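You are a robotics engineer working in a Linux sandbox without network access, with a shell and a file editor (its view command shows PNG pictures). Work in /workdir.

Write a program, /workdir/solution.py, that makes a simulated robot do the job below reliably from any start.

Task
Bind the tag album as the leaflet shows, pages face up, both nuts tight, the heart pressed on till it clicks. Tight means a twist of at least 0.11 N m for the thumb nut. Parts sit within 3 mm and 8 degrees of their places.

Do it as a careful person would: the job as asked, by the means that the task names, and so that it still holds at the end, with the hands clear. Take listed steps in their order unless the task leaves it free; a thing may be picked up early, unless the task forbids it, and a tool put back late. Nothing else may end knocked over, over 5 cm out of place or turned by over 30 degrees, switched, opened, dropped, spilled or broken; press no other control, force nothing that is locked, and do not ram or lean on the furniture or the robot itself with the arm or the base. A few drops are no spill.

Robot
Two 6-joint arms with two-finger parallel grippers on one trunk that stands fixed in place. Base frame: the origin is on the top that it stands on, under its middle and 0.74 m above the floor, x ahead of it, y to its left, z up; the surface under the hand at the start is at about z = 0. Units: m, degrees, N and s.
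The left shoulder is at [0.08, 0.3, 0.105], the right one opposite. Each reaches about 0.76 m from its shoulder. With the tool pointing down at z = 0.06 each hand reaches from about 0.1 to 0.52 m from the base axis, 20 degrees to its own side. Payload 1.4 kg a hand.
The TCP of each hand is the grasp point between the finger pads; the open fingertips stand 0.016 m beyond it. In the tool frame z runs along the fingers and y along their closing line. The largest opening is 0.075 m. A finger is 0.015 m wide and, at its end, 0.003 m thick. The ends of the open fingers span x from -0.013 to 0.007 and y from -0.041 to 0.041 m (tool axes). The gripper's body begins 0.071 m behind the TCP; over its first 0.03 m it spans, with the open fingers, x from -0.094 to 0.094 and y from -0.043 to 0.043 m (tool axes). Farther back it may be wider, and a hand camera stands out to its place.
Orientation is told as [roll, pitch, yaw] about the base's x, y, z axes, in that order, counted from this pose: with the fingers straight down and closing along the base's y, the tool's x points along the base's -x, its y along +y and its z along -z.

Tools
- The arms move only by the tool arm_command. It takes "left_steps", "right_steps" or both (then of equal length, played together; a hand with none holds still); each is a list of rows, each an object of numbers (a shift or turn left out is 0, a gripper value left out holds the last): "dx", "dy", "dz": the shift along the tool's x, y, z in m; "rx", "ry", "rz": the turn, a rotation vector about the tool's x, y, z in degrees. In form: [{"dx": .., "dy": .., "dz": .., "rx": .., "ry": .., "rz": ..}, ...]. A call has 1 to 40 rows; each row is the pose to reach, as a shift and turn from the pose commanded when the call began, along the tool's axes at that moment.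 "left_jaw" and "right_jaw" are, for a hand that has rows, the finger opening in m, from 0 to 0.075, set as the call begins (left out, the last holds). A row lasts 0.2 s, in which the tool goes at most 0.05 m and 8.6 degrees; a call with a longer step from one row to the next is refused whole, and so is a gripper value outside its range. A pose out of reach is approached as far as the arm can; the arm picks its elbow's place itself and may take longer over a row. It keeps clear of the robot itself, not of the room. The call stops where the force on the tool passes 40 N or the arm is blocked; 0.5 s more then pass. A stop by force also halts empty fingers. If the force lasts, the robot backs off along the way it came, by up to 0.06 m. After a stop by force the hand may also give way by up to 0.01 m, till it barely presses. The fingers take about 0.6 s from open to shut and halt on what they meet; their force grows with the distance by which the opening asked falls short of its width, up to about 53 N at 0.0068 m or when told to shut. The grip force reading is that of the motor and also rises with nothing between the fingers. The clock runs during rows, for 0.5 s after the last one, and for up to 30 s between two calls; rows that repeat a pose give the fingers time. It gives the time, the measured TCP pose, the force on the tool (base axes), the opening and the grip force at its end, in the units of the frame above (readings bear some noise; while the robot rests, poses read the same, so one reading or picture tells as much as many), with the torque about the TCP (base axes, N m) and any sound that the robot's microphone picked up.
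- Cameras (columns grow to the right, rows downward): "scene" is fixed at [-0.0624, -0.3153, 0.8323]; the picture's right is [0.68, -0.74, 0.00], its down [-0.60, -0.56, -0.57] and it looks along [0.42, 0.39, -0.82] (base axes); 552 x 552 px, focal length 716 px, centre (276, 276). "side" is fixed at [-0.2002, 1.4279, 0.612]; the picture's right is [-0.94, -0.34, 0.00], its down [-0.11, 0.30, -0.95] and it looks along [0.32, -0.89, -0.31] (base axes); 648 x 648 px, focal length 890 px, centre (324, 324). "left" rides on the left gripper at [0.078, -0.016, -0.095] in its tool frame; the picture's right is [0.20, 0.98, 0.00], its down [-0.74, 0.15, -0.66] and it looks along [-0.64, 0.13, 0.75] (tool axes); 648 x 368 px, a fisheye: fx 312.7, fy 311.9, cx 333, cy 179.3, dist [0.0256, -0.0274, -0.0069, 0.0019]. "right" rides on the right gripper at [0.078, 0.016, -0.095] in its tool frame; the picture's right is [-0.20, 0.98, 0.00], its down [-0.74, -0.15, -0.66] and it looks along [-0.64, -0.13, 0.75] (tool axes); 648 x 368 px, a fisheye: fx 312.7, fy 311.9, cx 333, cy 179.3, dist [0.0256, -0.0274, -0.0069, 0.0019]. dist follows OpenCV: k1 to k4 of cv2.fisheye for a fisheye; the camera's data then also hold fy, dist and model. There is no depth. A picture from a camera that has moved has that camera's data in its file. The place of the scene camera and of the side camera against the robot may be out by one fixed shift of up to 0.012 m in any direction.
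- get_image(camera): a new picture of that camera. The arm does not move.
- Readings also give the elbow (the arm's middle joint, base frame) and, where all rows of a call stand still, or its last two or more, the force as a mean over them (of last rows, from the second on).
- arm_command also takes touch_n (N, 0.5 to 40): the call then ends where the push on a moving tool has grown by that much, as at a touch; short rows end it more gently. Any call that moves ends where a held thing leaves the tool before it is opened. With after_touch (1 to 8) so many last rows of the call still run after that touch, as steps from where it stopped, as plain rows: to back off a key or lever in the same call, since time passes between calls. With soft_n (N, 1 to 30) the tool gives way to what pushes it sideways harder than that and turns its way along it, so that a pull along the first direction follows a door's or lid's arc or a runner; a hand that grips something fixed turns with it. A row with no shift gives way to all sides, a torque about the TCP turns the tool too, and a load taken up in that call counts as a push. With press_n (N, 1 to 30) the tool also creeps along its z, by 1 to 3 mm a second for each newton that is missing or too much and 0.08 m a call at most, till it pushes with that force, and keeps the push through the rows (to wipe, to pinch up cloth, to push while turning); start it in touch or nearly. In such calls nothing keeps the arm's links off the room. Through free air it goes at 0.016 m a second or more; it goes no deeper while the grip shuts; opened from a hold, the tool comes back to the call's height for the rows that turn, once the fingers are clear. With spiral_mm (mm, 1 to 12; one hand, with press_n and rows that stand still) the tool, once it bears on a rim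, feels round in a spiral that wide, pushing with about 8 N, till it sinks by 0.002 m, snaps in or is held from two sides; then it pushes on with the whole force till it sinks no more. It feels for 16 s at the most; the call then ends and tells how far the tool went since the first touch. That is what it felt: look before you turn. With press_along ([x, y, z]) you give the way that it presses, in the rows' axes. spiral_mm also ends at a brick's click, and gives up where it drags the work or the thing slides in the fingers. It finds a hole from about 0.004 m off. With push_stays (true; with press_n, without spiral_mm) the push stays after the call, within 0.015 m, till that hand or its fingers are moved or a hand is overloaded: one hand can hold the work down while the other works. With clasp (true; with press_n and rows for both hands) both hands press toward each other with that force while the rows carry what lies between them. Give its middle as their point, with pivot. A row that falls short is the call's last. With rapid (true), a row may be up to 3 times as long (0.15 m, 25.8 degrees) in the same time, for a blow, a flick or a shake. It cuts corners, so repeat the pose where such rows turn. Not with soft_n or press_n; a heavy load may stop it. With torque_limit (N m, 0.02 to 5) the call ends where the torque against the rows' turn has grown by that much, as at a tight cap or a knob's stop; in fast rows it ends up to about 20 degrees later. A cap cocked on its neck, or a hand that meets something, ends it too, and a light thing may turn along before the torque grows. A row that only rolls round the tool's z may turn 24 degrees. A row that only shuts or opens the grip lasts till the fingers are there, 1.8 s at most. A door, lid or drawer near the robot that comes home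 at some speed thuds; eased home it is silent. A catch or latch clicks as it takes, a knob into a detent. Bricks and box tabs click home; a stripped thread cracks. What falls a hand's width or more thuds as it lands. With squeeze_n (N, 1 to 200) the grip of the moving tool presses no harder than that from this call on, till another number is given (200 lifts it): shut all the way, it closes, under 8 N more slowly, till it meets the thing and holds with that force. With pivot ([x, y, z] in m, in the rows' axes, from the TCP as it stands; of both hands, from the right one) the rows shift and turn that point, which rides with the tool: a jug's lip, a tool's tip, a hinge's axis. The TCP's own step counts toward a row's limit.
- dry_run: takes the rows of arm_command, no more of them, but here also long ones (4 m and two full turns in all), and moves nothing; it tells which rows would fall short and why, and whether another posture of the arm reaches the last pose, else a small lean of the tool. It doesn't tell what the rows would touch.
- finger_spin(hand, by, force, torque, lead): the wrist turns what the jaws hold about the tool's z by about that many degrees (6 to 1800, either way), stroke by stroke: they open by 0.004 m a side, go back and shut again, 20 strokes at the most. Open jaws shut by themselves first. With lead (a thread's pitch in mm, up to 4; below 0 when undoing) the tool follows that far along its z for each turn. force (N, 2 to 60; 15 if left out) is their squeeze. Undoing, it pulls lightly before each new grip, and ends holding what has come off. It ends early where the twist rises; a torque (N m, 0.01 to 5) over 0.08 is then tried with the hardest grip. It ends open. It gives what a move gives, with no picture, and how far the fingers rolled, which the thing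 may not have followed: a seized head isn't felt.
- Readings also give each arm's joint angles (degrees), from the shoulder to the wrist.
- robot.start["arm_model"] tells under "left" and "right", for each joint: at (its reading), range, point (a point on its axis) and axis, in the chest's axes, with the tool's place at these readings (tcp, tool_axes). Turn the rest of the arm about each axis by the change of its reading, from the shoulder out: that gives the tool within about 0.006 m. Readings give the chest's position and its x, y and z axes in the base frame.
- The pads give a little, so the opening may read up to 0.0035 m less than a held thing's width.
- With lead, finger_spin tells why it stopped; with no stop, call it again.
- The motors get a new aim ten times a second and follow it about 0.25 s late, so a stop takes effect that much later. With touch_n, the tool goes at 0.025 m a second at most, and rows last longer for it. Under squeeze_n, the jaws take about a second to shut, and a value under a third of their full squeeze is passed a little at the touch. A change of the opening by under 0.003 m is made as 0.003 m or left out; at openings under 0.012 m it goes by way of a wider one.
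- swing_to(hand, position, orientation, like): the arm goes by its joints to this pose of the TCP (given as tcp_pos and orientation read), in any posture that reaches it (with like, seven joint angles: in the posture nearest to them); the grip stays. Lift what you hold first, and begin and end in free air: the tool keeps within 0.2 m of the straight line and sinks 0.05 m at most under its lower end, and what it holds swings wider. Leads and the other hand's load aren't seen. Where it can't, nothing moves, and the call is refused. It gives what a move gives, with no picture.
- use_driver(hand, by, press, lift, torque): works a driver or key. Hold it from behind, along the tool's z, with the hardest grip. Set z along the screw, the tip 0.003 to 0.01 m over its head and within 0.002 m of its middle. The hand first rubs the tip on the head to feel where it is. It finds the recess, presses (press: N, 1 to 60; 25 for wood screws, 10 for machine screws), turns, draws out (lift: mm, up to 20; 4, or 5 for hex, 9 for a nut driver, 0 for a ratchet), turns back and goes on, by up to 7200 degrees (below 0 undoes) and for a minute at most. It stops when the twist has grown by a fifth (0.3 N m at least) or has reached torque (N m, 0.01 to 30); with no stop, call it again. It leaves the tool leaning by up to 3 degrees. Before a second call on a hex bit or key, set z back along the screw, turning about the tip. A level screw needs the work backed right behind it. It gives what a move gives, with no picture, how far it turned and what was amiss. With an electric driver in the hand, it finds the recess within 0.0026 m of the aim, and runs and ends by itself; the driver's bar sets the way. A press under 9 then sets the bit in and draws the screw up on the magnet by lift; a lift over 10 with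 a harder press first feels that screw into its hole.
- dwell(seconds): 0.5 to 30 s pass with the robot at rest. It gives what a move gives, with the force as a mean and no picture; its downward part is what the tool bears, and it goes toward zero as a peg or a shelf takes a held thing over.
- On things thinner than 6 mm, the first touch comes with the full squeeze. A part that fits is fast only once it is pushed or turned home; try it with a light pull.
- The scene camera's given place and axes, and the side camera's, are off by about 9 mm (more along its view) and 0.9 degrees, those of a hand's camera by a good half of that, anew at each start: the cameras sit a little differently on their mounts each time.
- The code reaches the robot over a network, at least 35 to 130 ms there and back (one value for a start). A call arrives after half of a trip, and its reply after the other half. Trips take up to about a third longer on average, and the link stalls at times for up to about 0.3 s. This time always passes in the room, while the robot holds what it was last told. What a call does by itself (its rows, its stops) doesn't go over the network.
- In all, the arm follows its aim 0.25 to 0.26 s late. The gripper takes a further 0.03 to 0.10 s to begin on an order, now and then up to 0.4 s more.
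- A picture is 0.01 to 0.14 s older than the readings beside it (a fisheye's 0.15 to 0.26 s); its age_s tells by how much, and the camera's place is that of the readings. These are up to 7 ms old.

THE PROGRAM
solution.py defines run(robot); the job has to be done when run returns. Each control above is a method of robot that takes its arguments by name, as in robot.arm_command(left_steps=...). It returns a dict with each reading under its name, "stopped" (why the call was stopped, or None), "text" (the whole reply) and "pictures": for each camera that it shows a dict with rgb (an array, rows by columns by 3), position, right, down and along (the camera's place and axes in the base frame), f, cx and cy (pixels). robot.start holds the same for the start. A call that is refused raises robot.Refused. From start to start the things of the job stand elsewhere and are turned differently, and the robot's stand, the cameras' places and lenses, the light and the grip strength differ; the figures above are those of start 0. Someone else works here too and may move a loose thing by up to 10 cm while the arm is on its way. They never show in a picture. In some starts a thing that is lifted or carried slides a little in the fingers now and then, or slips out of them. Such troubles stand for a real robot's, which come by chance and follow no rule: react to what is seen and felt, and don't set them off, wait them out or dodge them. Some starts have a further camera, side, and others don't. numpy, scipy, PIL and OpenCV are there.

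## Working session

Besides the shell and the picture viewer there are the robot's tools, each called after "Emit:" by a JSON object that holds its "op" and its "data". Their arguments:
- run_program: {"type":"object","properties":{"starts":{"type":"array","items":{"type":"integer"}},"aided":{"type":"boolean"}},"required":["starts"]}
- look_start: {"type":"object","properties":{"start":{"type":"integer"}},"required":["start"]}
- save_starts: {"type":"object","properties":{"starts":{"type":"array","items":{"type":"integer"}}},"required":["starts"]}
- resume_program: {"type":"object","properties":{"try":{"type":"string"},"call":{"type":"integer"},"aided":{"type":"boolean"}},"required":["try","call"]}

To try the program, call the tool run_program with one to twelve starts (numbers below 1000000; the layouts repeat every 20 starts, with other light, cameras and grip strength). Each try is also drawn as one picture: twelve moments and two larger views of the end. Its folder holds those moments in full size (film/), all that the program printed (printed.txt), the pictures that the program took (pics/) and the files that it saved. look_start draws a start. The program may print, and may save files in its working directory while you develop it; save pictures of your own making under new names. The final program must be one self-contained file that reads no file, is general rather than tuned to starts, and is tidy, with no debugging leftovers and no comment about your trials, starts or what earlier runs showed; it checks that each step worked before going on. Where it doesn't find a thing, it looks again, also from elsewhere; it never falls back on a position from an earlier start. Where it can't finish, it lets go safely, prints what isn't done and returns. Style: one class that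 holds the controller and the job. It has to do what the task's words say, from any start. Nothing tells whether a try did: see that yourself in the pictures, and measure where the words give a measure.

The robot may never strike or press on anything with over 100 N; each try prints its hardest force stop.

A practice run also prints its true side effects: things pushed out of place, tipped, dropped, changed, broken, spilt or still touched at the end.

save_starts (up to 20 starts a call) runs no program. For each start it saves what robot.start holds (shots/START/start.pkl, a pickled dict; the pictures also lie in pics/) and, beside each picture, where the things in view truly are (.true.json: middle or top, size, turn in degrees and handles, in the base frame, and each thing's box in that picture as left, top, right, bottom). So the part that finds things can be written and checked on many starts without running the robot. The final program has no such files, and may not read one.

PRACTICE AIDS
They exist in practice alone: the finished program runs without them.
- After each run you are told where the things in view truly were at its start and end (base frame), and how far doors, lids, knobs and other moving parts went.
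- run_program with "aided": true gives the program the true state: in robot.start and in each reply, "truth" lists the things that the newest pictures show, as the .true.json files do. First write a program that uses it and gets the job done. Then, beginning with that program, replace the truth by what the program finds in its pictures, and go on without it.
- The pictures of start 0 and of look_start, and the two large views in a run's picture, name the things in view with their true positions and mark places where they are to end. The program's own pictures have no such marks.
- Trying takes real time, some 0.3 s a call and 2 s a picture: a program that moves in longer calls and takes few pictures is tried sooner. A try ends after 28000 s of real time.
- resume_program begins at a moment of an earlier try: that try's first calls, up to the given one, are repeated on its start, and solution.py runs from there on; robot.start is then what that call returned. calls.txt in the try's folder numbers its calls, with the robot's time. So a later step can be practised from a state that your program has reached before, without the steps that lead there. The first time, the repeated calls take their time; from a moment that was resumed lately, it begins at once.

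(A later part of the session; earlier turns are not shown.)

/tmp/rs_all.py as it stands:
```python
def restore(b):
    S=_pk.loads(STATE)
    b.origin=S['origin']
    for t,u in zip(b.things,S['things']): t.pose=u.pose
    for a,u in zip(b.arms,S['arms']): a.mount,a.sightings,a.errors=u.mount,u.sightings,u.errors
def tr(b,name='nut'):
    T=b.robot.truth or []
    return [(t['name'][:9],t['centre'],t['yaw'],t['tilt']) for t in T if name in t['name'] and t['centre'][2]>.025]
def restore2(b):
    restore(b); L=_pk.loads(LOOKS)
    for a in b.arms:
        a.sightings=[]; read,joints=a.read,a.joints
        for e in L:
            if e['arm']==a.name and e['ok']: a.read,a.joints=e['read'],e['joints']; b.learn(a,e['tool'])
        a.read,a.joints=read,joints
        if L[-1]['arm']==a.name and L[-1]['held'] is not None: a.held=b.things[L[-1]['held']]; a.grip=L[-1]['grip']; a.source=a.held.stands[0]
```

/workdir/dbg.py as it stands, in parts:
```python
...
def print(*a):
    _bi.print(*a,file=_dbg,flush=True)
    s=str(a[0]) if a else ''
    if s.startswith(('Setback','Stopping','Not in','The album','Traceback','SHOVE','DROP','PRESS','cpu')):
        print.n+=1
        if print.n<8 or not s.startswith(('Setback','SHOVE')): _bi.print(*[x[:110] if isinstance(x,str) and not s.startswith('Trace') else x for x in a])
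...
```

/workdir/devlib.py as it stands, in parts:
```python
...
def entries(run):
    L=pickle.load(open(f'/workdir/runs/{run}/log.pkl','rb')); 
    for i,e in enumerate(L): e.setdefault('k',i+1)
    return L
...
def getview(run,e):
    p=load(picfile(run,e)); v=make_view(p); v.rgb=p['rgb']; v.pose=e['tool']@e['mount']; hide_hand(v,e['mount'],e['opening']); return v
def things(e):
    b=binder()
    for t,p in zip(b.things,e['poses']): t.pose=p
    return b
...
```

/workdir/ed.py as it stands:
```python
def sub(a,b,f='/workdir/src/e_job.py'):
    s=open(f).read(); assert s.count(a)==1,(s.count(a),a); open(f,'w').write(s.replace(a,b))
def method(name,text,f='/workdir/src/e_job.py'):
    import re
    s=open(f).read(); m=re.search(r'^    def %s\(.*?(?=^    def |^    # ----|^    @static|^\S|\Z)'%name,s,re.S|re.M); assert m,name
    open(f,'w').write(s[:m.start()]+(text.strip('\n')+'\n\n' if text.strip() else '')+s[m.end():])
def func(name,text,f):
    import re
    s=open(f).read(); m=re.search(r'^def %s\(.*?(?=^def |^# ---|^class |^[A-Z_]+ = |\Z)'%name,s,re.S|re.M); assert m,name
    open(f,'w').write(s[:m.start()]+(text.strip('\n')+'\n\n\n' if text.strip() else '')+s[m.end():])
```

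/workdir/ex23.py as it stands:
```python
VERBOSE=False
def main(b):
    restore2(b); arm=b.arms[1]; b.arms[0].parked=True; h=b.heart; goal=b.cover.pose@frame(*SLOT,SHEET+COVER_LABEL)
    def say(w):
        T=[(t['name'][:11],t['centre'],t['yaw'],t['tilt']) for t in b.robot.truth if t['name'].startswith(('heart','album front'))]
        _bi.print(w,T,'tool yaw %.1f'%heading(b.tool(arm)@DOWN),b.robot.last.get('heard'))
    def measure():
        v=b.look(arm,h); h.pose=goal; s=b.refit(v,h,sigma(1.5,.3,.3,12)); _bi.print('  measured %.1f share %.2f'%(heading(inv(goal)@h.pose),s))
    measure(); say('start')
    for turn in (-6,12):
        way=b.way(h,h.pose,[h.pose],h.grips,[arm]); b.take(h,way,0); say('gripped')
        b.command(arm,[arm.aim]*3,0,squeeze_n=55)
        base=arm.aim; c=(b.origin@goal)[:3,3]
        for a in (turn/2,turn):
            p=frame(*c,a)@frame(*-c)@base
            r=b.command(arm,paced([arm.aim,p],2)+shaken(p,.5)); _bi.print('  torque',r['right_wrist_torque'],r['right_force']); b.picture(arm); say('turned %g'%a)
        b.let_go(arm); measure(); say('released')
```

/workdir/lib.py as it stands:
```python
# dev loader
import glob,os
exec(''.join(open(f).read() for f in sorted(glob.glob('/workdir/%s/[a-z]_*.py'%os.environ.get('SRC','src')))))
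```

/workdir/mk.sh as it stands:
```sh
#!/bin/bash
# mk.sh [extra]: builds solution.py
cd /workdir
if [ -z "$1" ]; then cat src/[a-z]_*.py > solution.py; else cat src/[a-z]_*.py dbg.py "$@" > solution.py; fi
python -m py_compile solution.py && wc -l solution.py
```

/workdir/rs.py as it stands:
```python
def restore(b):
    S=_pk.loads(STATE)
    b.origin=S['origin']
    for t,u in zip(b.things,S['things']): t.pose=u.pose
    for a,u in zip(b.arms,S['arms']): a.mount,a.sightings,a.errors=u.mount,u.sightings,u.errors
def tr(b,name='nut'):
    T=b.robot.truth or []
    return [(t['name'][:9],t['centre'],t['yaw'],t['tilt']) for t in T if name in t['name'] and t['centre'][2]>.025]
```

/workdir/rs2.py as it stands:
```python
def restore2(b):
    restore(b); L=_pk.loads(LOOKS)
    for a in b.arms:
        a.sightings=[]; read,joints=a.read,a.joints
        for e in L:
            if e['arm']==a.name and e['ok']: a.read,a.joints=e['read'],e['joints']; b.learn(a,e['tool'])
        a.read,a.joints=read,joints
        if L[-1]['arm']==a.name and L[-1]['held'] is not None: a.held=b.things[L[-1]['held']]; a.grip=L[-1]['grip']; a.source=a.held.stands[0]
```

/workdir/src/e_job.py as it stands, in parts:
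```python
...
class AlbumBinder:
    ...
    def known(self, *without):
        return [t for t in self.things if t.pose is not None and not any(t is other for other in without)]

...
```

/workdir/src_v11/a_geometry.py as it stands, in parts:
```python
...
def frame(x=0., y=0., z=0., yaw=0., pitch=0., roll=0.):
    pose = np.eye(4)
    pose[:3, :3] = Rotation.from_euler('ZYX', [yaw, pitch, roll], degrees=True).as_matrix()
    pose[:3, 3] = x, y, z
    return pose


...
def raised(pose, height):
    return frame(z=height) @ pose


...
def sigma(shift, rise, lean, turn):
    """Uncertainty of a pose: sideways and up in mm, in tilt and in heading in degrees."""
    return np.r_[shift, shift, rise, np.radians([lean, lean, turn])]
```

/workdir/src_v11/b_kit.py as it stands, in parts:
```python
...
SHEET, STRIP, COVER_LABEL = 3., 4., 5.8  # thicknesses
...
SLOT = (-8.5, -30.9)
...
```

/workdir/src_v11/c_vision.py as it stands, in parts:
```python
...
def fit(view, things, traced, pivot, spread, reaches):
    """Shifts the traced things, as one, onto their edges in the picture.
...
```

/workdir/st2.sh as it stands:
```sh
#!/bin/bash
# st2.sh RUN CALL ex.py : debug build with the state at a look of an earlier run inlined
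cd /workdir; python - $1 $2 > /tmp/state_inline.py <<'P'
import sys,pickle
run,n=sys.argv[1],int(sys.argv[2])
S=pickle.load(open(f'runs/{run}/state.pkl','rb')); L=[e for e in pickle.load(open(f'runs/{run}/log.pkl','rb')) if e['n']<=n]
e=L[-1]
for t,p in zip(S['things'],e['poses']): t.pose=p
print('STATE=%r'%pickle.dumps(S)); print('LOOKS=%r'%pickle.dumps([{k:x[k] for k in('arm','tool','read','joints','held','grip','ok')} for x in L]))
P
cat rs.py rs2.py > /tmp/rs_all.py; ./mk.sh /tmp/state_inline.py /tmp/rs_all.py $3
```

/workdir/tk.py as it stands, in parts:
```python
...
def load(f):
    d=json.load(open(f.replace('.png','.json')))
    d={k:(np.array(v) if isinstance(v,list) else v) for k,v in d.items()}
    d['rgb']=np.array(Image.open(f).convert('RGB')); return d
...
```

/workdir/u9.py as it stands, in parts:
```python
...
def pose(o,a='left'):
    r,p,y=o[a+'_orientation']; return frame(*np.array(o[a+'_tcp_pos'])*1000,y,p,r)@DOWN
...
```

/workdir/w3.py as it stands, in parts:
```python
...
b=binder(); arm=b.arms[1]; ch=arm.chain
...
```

Emit:
{"op": "resume_program", "data": {"try": "062_start115", "call": 594, "aided": true}}

```text
start 115: the program ran to its end; ended at 1573 s after 37 calls; force stops 0; side effects: none; picture: runs/063_start115/film.png
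truly, at the start (base frame, m): spine strip middle [0.257, -0.145, 0.021], turned 0.0 degrees; album page middle [0.327, 0.17, 0.022], turned -90.0 degrees; spine strip middle [0.257, -0.191, 0.021], turned 0.0 degrees; album page middle [0.227, 0.17, 0.022], turned -90.0 degrees; spine strip middle [0.257, -0.237, 0.021], turned 0.0 degrees; album page middle [0.422, 0.17, 0.022], turned -90.0 degrees; spine strip middle [0.257, -0.283, 0.021], turned 0.0 degrees; album front cover middle [0.417, -0.225, 0.023], turned -90.0 degrees; thumb nut middle [0.47, -0.176, 0.017], turned -83.0 degrees; thumb nut middle [0.308, 0.07, 0.017], turned 51.0 degrees; heart brad middle [0.396, 0.016, 0.018], turned -144.0 degrees; yellow t-shirt middle [0.314, 0.383, 0.037], its own corners (two of the hem, then the upper outer ends) [[0.328, 0.334, 0.005], [0.268, 0.352, 0.006], [0.227, 0.381, 0.005], [0.327, 0.418, 0.006]], the middle of its top edge [0.268, 0.365, 0.051], 18% lying open; t-shirt basket middle [0.302, 0.38, 0.033], turned 0.0 degrees; folded teal t-shirt middle [0.282, -0.434, 0.03], turned -89.0 degrees; folded teal t-shirt middle [0.288, -0.429, 0.01], turned -91.0 degrees; album kit board middle [0.322, -0.03, 0.01], turned -90.0 degrees
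truly, at the end (base frame, m): spine strip middle [0.306, -0.03, 0.015], turned 90.0 degrees; album page middle [0.287, -0.03, 0.021], turned -90.0 degrees; spine strip middle [0.306, -0.03, 0.022], turned 90.0 degrees; album page middle [0.288, -0.03, 0.028], turned -90.0 degrees; spine strip middle [0.306, -0.03, 0.029], turned 91.0 degrees; album page middle [0.287, -0.03, 0.035], turned -89.0 degrees; spine strip middle [0.306, -0.03, 0.036], turned 91.0 degrees; album front cover middle [0.287, -0.03, 0.043], turned -89.0 degrees; thumb nut middle [0.306, -0.07, 0.047], turned -21.0 degrees; thumb nut middle [0.306, 0.01, 0.047], turned 73.0 degrees; heart brad middle [0.28, -0.061, 0.05], turned -88.0 degrees; album back cover middle [0.287, -0.03, 0.029], turned -89.0 degrees; album kit board middle [0.322, -0.03, 0.01], turned -90.0 degrees; yellow t-shirt middle [0.314, 0.383, 0.037], its own corners (two of the hem, then the upper outer ends) [[0.328, 0.334, 0.005], [0.268, 0.352, 0.006], [0.227, 0.381, 0.005], [0.327, 0.418, 0.006]], the middle of its top edge [0.268, 0.365, 0.051], 18% lying open; t-shirt basket middle [0.302, 0.38, 0.033], turned 0.0 degrees; album leaflet middle [0.592, -0.03, 0.133], turned -90.0 degrees
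  measured 2.3 share 0.89
start [('album front', [0.287, -0.03, 0.043], -90.0, 0), ('heart brad', [0.279, -0.061, 0.049], -87.0, 0)] tool yaw 1.0 None
gripped [('album front', [0.287, -0.03, 0.043], -90.0, 0), ('heart brad', [0.279, -0.061, 0.049], -87.0, 0)] tool yaw 2.3 None
  torque [0.02, 0.0, 0.0] [-0.6, -1.1, 0.2]
turned -3 [('album front', [0.287, -0.03, 0.043], -90.0, 0), ('heart brad', [0.279, -0.061, 0.049], -89.0, 0)] tool yaw -0.3 None
  torque [0.05, 0.05, 0.05] [1.2, 1.2, 0.7]
turned -6 [('album front', [0.287, -0.03, 0.043], -90.0, 0), ('heart brad', [0.279, -0.061, 0.049], -92.0, 0)] tool yaw -3.4 None
  measured -2.3 share 0.91
released [('album front', [0.287, -0.03, 0.043], -90.0, 0), ('heart brad', [0.279, -0.061, 0.049], -92.0, 0)] tool yaw -3.3 None
gripped [('album front', [0.287, -0.03, 0.043], -90.0, 0), ('heart brad', [0.279, -0.061, 0.049], -92.0, 0)] tool yaw -3.0 None
  torque [0.01, 0.05, 0.02] [0.7, 0.3, 1.0]
turned 6 [('album front', [0.287, -0.03, 0.043], -89.0, 0), ('heart brad', [0.28, -0.061, 0.051], -86.0, 0)] tool yaw 2.6 None
  torque [0.01, -0.03, -0.01] [-0.8, -1.2, -0.2]
turned 12 [('album front', [0.287, -0.03, 0.043], -89.0, 0), ('heart brad', [0.279, -0.061, 0.051], -80.0, 0)] tool yaw 8.6 None
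  measured 2.1 share 0.87
released [('album front', [0.287, -0.03, 0.043], -89.0, 0), ('heart brad', [0.28, -0.061, 0.05], -88.0, 0)] tool yaw 8.7 None
cpu 6.103769131 t 1572.9
```

```bash
cd /workdir && python - <<'E'
s=open('ex23.py').read()
s=s.replace("for turn in (-6,12):","for turn in (12,-28):").replace("base=arm.aim;","base=raised(arm.aim,-5);").replace("for a in (turn/2,turn):","for a in (turn/3,turn*2/3,turn):")
open('ex23.py','w').write(s)
E
./st2.sh 062_start115 594 ex23.py
```

```text
2007 solution.py
```

Emit:
{"op": "resume_program", "data": {"try": "062_start115", "call": 594, "aided": true}}

```text
start 115: the program ran to its end; ended at 1582 s after 41 calls; force stops 0; side effects: none; picture: runs/064_start115/film.png
truly, at the start (base frame, m): spine strip middle [0.257, -0.145, 0.021], turned 0.0 degrees; album page middle [0.327, 0.17, 0.022], turned -90.0 degrees; spine strip middle [0.257, -0.191, 0.021], turned 0.0 degrees; album page middle [0.227, 0.17, 0.022], turned -90.0 degrees; spine strip middle [0.257, -0.237, 0.021], turned 0.0 degrees; album page middle [0.422, 0.17, 0.022], turned -90.0 degrees; spine strip middle [0.257, -0.283, 0.021], turned 0.0 degrees; album front cover middle [0.417, -0.225, 0.023], turned -90.0 degrees; thumb nut middle [0.47, -0.176, 0.017], turned -83.0 degrees; thumb nut middle [0.308, 0.07, 0.017], turned 51.0 degrees; heart brad middle [0.396, 0.016, 0.018], turned -144.0 degrees; yellow t-shirt middle [0.314, 0.383, 0.037], its own corners (two of the hem, then the upper outer ends) [[0.328, 0.334, 0.005], [0.268, 0.352, 0.006], [0.227, 0.381, 0.005], [0.327, 0.418, 0.006]], the middle of its top edge [0.268, 0.365, 0.051], 18% lying open; t-shirt basket middle [0.302, 0.38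, 0.033], turned 0.0 degrees; folded teal t-shirt middle [0.282, -0.434, 0.03], turned -89.0 degrees; folded teal t-shirt middle [0.288, -0.429, 0.01], turned -91.0 degrees; album kit board middle [0.322, -0.03, 0.01], turned -90.0 degrees
truly, at the end (base frame, m): album page middle [0.287, -0.031, 0.021], turned -90.0 degrees; spine strip middle [0.305, -0.031, 0.022], turned 90.0 degrees; album page middle [0.287, -0.03, 0.028], turned -90.0 degrees; spine strip middle [0.306, -0.03, 0.029], turned 90.0 degrees; album page middle [0.287, -0.03, 0.035], turned -90.0 degrees; spine strip middle [0.306, -0.03, 0.036], turned 90.0 degrees; album front cover middle [0.287, -0.03, 0.043], turned -90.0 degrees; thumb nut middle [0.306, -0.07, 0.047], turned -21.0 degrees; thumb nut middle [0.306, 0.01, 0.047], turned 73.0 degrees; heart brad middle [0.279, -0.061, 0.049], turned -98.0 degrees; album back cover middle [0.287, -0.03, 0.029], turned -90.0 degrees; album kit board middle [0.322, -0.03, 0.01], turned -90.0 degrees; yellow t-shirt middle [0.314, 0.383, 0.037], its own corners (two of the hem, then the upper outer ends) [[0.328, 0.334, 0.005], [0.268, 0.352, 0.006], [0.227, 0.381, 0.005], [0.327, 0.418, 0.006]], the middle of its top edge [0.268, 0.365, 0.051], 18% lying open; t-shirt basket middle [0.302, 0.38, 0.033], turned 0.0 degrees; album leaflet middle [0.592, -0.03, 0.133], turned -90.0 degrees; red tape gun middle [0.111, 0.67, 0.029], turned 0.0 degrees
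  measured 2.1 share 0.90
start [('album front', [0.287, -0.03, 0.043], -90.0, 0), ('heart brad', [0.279, -0.061, 0.049], -87.0, 0)] tool yaw 1.0 None
gripped [('album front', [0.287, -0.03, 0.043], -90.0, 0), ('heart brad', [0.279, -0.061, 0.049], -87.0, 0)] tool yaw 2.6 None
  torque [-0.06, -0.03, -0.27] [-1.0, 0.1, 2.6]
turned 4 [('album front', [0.287, -0.03, 0.043], -89.0, 0), ('heart brad', [0.28, -0.061, 0.049], -85.0, 0)] tool yaw 4.7 None
  torque [0.0, 0.02, -0.55] [1.0, 0.3, 3.2]
turned 8 [('album front', [0.287, -0.03, 0.043], -89.0, 0), ('heart brad', [0.28, -0.061, 0.049], -84.0, 0)] tool yaw 6.9 None
  torque [-0.04, -0.02, -0.06] [-0.1, -0.6, 2.8]
turned 12 [('album front', [0.287, -0.03, 0.043], -89.0, 0), ('heart brad', [0.279, -0.061, 0.049], -82.0, 0)] tool yaw 13.9 None
  measured 5.1 share 0.91
released [('album front', [0.287, -0.03, 0.043], -89.0, 0), ('heart brad', [0.28, -0.061, 0.049], -84.0, 0)] tool yaw 13.9 None
gripped [('album front', [0.287, -0.03, 0.043], -89.0, 0), ('heart brad', [0.28, -0.061, 0.049], -85.0, 0)] tool yaw 5.2 None
  torque [0.0, 0.02, 0.0] [0.5, 0.7, 2.6]
turned -9.33333 [('album front', [0.287, -0.03, 0.043], -90.0, 0), ('heart brad', [0.279, -0.06, 0.049], -94.0, 0)] tool yaw -4.0 None
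  torque [0.03, -0.02, 0.0] [-1.7, -0.9, 1.0]
turned -18.6667 [('album front', [0.287, -0.03, 0.043], -90.0, 0), ('heart brad', [0.279, -0.061, 0.049], -103.0, 0)] tool yaw -12.9 None
  torque [-0.04, 0.08, 0.1] [-0.7, 0.5, 2.7]
turned -28 [('album front', [0.287, -0.03, 0.043], -90.0, 0), ('heart brad', [0.279, -0.061, 0.049], -112.0, 0)] tool yaw -22.0 None
  measured -7.0 share 0.89
released [('album front', [0.287, -0.03, 0.043], -90.0, 0), ('heart brad', [0.279, -0.061, 0.049], -98.0, 0)] tool yaw -21.9 None
cpu 5.681811504 t 1582.3
```

```bash
cd /workdir && cat > h12.py <<'E'
import pickle,glob,sys,numpy as np
from devlib import *
for d in sorted(sum((glob.glob(f'runs/{p}_*') for p in sys.argv[1:]),[])):
    run=d[5:]; L=entries(run); C={n:o for n,k,kw,o in pickle.load(open(d+'/calls.pkl','rb'))}
    if run[:3] in('063','064'): L=[e for i,e in enumerate(L) if e['held'] is None and (i==0 or L[i-1]['held'])]
    else: L=L[-1:]
    for e in L:
        T=[t for t in C[e['n']].get('truth',[]) if 'heart' in t['name']]
        if run[:3] in('063','064'):
            F=sorted([f for f in glob.glob(f"runs/{run}/pics/*.png") if '/000_' not in f],key=lambda f:int(f.split('/')[-1].split('_')[0])); e['k']+=len(F)-1-max(x['k'] for x in entries(run))
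        v=getview(run,e); b=things(e); h=b.heart; p0=b.cover.pose@frame(*SLOT,SHEET+COVER_LABEL); out=[]
        for sp,re in ((sigma(.5,5,6,8),(6,4,3,2,2)),(sigma(.5,5,6,15),(6,4,3,2,2)),(sigma(1.5,.3,.3,12),(10,6,3,2,2))):
            h.pose=p0; s,(a,),(w,)=fit(v,b.known(),[h],p0,sp,re); p=s@p0
            out.append('%5.1f %5.1f %5.1f z%4.1f %.2f'%(*Rotation.from_matrix(p[:3,:3]).as_euler('ZYX',degrees=True),p[2,3]-p0[2,3],a/max(w,1)))
        print(run,e['n'],'true %2.0f |'%((T[0]['yaw']+90+180)%360-180) if T else '?',' | '.join(out))
E
SRC=src_v11 python h12.py 060 062 063 064
```

```text
060_start76 638 ?  -1.3   1.4   1.3 z 1.0 0.88 |  -1.4   1.3   1.2 z 1.0 0.88 |  -1.9   0.0  -0.0 z 0.1 0.89
060_start77 534 ?  -1.5   1.2   0.7 z 0.9 0.90 |  -1.7   1.1   0.6 z 1.0 0.90 |  -2.3  -0.1  -0.1 z 0.1 0.90
060_start78 550 ?  -2.3   1.4  -0.6 z 0.9 0.91 |  -2.3   1.3  -0.7 z 0.9 0.91 |  -2.0   0.0  -0.0 z 0.1 0.92
060_start79 564 ?  -1.1   0.9   0.8 z 0.8 0.89 |  -1.4   0.9   0.6 z 0.8 0.91 |  -1.5   0.0   0.0 z 0.0 0.92
060_start80 597 ?  -3.5  -0.5   0.3 z 0.9 0.88 |  -2.9   0.0   0.9 z 0.9 0.89 |  -3.7  -0.1  -0.1 z 0.1 0.91
060_start81 513 ?  -1.9   1.1   1.3 z 1.0 0.87 |  -1.9   1.2   1.2 z 1.0 0.87 |  -2.6   0.1  -0.0 z 0.1 0.86
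060_start82 552 ?  -3.6  -0.4   0.0 z 0.8 0.89 |  -3.6  -0.4   0.1 z 0.7 0.89 |  -3.4   0.0   0.0 z 0.1 0.91
060_start83 590 ?  -4.9  -0.9   0.8 z 0.9 0.77 |  -8.3  -2.5  -1.1 z 0.9 0.75 |  -4.3  -0.0   0.1 z 0.1 0.78
060_start84 649 ?  -0.8   1.7   0.6 z 2.4 0.88 |  -0.9   2.0   0.1 z 2.3 0.90 |  -1.1  -0.1   0.0 z 0.1 0.91
060_start85 758 ?  -1.2   0.3   0.8 z 1.2 0.88 |  -1.3   0.5   0.8 z 1.2 0.88 |  -1.4  -0.0  -0.0 z 0.1 0.89
060_start86 597 ?   1.0   0.7   1.1 z 1.2 0.88 |   1.1   0.7   1.2 z 1.2 0.88 |   0.3  -0.0  -0.1 z 0.1 0.89
060_start87 690 ?  -0.1   0.4   0.1 z 0.8 0.91 |  -0.7   0.6  -0.2 z 0.8 0.92 |  -0.4  -0.0  -0.1 z 0.1 0.91
062_start100 631 true  1 |  -4.0  -1.9  -2.0 z 0.9 0.82 |  -3.9  -1.8  -1.8 z 0.9 0.82 |  -1.3  -0.1  -0.0 z 0.0 0.89
062_start101 552 true  1 |   1.3   1.9   1.3 z 1.1 0.90 |   1.4   2.2   1.3 z 1.1 0.90 |   0.2   0.0  -0.1 z 0.1 0.89
062_start102 545 true -1 |  -3.2  -0.3   0.2 z 0.9 0.87 |  -3.2  -0.3   0.1 z 0.9 0.91 |  -2.7   0.0   0.0 z 0.1 0.94
062_start103 576 true -2 |  -3.2  -0.4  -0.2 z 0.9 0.93 |  -3.7  -0.6  -0.3 z 0.8 0.92 |  -2.9  -0.0   0.1 z 0.1 0.93
062_start104 649 true  0 |   0.5   1.6   1.0 z 2.0 0.86 |   0.6   1.8   1.1 z 2.0 0.86 |  -0.1  -0.1  -0.0 z 0.1 0.88
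062_start115 594 true  3 |   2.1   0.6   0.4 z 0.7 0.87 |   2.4   0.9   0.9 z 0.8 0.87 |   1.9   0.0   0.0 z 0.0 0.89
062_start135 521 true -1 |  -1.2   1.1   0.7 z 0.9 0.90 |  -1.4   1.1   0.7 z 1.0 0.91 |  -1.6  -0.2  -0.1 z 0.1 0.91
062_start95 580 true  2 |   1.1   0.4   0.3 z 0.8 0.87 |   0.4   0.4  -0.1 z 0.7 0.88 |   0.5   0.0  -0.1 z 0.1 0.86
063_start115 1 true  3 |   2.1   0.6   0.3 z 0.8 0.87 |   2.0   0.9   0.5 z 0.9 0.88 |   1.9   0.0   0.0 z 0.1 0.89
063_start115 21 true -2 |  -2.5   2.9   0.4 z 1.0 0.90 |  -2.4   3.1   0.4 z 1.0 0.90 |  -2.7   0.0  -0.0 z 0.0 0.91
063_start115 37 true  2 |   1.4   3.2  -0.7 z 2.5 0.87 |   1.5   3.3  -0.5 z 2.5 0.87 |   1.6   0.0   0.0 z 0.1 0.87
064_start115 1 true  3 |   2.2   0.9   0.6 z 0.8 0.86 |   2.3   0.4   0.7 z 0.8 0.87 |   1.6   0.0   0.0 z 0.1 0.90
064_start115 21 true  6 |   4.6   2.4   0.3 z 1.4 0.87 |   4.7   2.7   0.5 z 1.4 0.88 |   4.6   0.0   0.0 z 0.1 0.91
064_start115 41 true -8 |  -7.2   0.7   0.1 z 1.5 0.91 |  -7.6   0.8  -0.3 z 1.5 0.90 |  -7.4   0.0  -0.0 z 0.1 0.89
```

```bash
cd /workdir; ls; cat mk.sh; diff -r src src_v11; cat e20.py
```

```text
__pycache__
al.py
ba.py
ba2.py
ba3.py
cal.pkl
dbg.py
devlib.py
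e1.py
e10.py
e11.py
e12.py
e13.py
e14.py
e15.py
e16.py
e17.py
e18.py
e19.py
e2.py
e20.py
e3.py
e4.py
e5.py
e6.py
e7.py
e8.py
e9.py
e_.py
ed.py
ev_n2.pkl
ev_n3.pkl
ev_new.pkl
ev_v8.pkl
evd.py
evs.py
ex1.py
ex10.py
ex11.py
ex12.py
ex13.py
ex14.py
ex15.py
ex16.py
ex17.py
ex18.py
ex19.py
ex2.py
ex20.py
ex21.py
ex22.py
ex23.py
ex3.py
ex4.py
ex5.py
ex6.py
ex7.py
ex8.py
ex9.py
feat.pkl
final_v11.py
fing.pkl
fing2.pkl
g.json
h1.py
h10.py
h11.py
h12.py
h2.py
h3.py
h4.py
h5.py
h6.py
h7.py
h8.py
h9.py
kin.py
lf.py
lf2.py
lib.py
lw.py
mk.sh
mkset.py
mont.py
mv.py
nutlog.py
nuts.pkl
ov.py
pics
q.py
raw.py
res.npy
rp.py
rs.py
rs2.py
runs
sb.py
sb2.py
set.pkl
set_old.pkl
sh.py
shots
show.py
show2.py
slides.py
solution.py
src
src_v1
src_v10
src_v11
src_v2
src_v3
src_v4
src_v5
src_v6
src_v7
src_v8
src_v9
st.sh
st2.sh
start0
t1.py
t10.py
t11.py
t12.py
t2.py
t3.py
t4.py
t5.py
t6.py
t7.py
t8.py
t9.py
tk.py
ts.py
u1.py
u10.py
u11.py
u12.py
u2.py
u3.py
u4.py
u5.py
u6.py
u7.py
u8.py
u9.py
v
v1.py
v2.py
v3.py
v4.py
v5.py
v6.py
vis0.py
w1.py
w10.py
w11.py
w12.py
w13.py
w14.py
w15.py
w16.py
w2.py
w3.py
w4.py
w4o.py
w5.py
w6.py
w7.py
w8.py
w9.py
x1.py
x10.py
x11.py
x12.py
x13.py
x14.py
x15.py
x16.py
x17.py
x18.py
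x19.py
x2.py
x3.py
x4.py
x5.py
x6.py
x7.py
x8.py
x9.py
y1.py
y2.py
y3.py
y4.py
y5.py
y6.py
y7.py
y8.py
z1.py
z2.py
z3.py
z4.py
z5.py
z6.py
z7.py
z8.py
#!/bin/bash
# mk.sh [extra]: builds solution.py
cd /workdir
if [ -z "$1" ]; then cat src/[a-z]_*.py > solution.py; else cat src/[a-z]_*.py dbg.py "$@" > solution.py; fi
python -m py_compile solution.py && wc -l solution.py
diff -r src/e_job.py src_v11/e_job.py
82d81
<                  swivels=[np.eye(4)],  # turns in the fingers that a fit would not follow by itself
136,138c135,136
<     return make_part('heart', shape, None, 27, np.array([[0, 7, -PEG], [0, -7, -PEG]]),
<                      rests=rests, waist=(5, 0, 4.5), spread=TURNED, slide=sigma(1.2, 1.5, 4, 6), blur=.9, glare=.75,
<                      swivels=[frame(5, yaw=yaw) @ frame(-5) for yaw in either_way(10)],
---
>     return make_part('heart', shape, None, 27, np.array([[0, 3.5, -PEG], [0, -3.5, -PEG]]),
>                      rests=rests, waist=(5, 0, 4.5), spread=TURNED, slide=sigma(.6, 1.2, 3, 2), blur=1, glare=.75,
367,368c365,366
<         """Presses down ever harder, giving way sideways, till it clicks. Lets up, but does not lift what is held."""
<         start, aside = arm.aim, np.zeros(2)
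---
>         """Presses straight down, ever harder, till it clicks. Lets up, but not so far as to lift what is held."""
>         start = arm.aim
370,372c368,369
<             reply = self.command(arm, shaken(frame(*aside, -depth) @ start, .4))
<             force = np.array(reply[arm.name + '_force'])
<             if self.clicked or reply['stopped'] or norm(force) > PRESS:
---
>             reply = self.command(arm, shaken(raised(start, -depth), .4))
>             if self.clicked or reply['stopped'] or norm(reply[arm.name + '_force']) > PRESS:
374d370
<             aside += .3 * (force - np.clip(force, -3, 3))[:2]
466,472c462,463
<         """Like refit, for a part that may have slid, tipped or swivelled."""
<         expected, verdicts = part.pose, []
<         for number, swivel in enumerate(part.swivels):
<             part.pose = expected @ swivel
<             verdicts.append((self.refit(view, part, part.slide, (5, 3, 2, 2)) - .03 * bool(number), part.pose))
<         verdict, part.pose = max(verdicts, key=lambda one: one[0])
<         return verdict or self.refit(view, part, 3.3 * part.slide, FAR)
---
>         """Like refit, for a part that may have slid or tipped."""
>         return self.refit(view, part, part.slide, (5, 3, 2, 2)) or self.refit(view, part, 3.3 * part.slide, FAR)
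from ed import *
method('follow','''    def follow(self, view, part):
        """Like refit, for a part that may have slid, tipped or swivelled."""
        expected, verdicts = part.pose, []
        for number, swivel in enumerate(part.swivels):
            part.pose = expected @ swivel
            verdicts.append((self.refit(view, part, part.slide, part.reaches) - .03 * bool(number), part.pose))
        verdict, part.pose = max(verdicts, key=lambda one: one[0])
        return verdict or self.refit(view, part, 3.3 * part.slide, FAR)
''')
sub("self.refit(view, part, part.slide, part.reaches)","self.refit(view, part, part.slide, (5, 3, 2, 2))")
sub("""                 glare=0,  #""","""                 swivels=[np.eye(4)],  # turns in the fingers that a fit would not follow by itself
                 glare=0,  #""")
sub("""np.array([[0, 3.5, -PEG], [0, -3.5, -PEG]]),
                     rests=rests, waist=(5, 0, 4.5), spread=TURNED, slide=sigma(.6, 1.2, 3, 2), blur=1, glare=.75,
""","""np.array([[0, 7, -PEG], [0, -7, -PEG]]),
                     rests=rests, waist=(5, 0, 4.5), spread=TURNED, slide=sigma(1.2, 1.5, 4, 6), blur=.9, glare=.75,
                     swivels=[frame(5, yaw=yaw) @ frame(-5) for yaw in either_way(10)],
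""")
method('push','''    def push(self, arm):
        """Presses down ever harder, giving way sideways, till it clicks. Lets up, but does not lift what is held."""
        start, aside = arm.aim, np.zeros(2)
        for depth in np.arange(3, 6 + 2 * PRESS, 3):
            reply = self.command(arm, shaken(frame(*aside, -depth) @ start, .4))
            force = np.array(reply[arm.name + '_force'])
            if self.clicked or reply['stopped'] or norm(force) > PRESS:
                break
            aside += .3 * (force - np.clip(force, -3, 3))[:2]
        self.command(arm, paced([arm.aim, raised(start, -min(depth, 7))], 3))
''')
```

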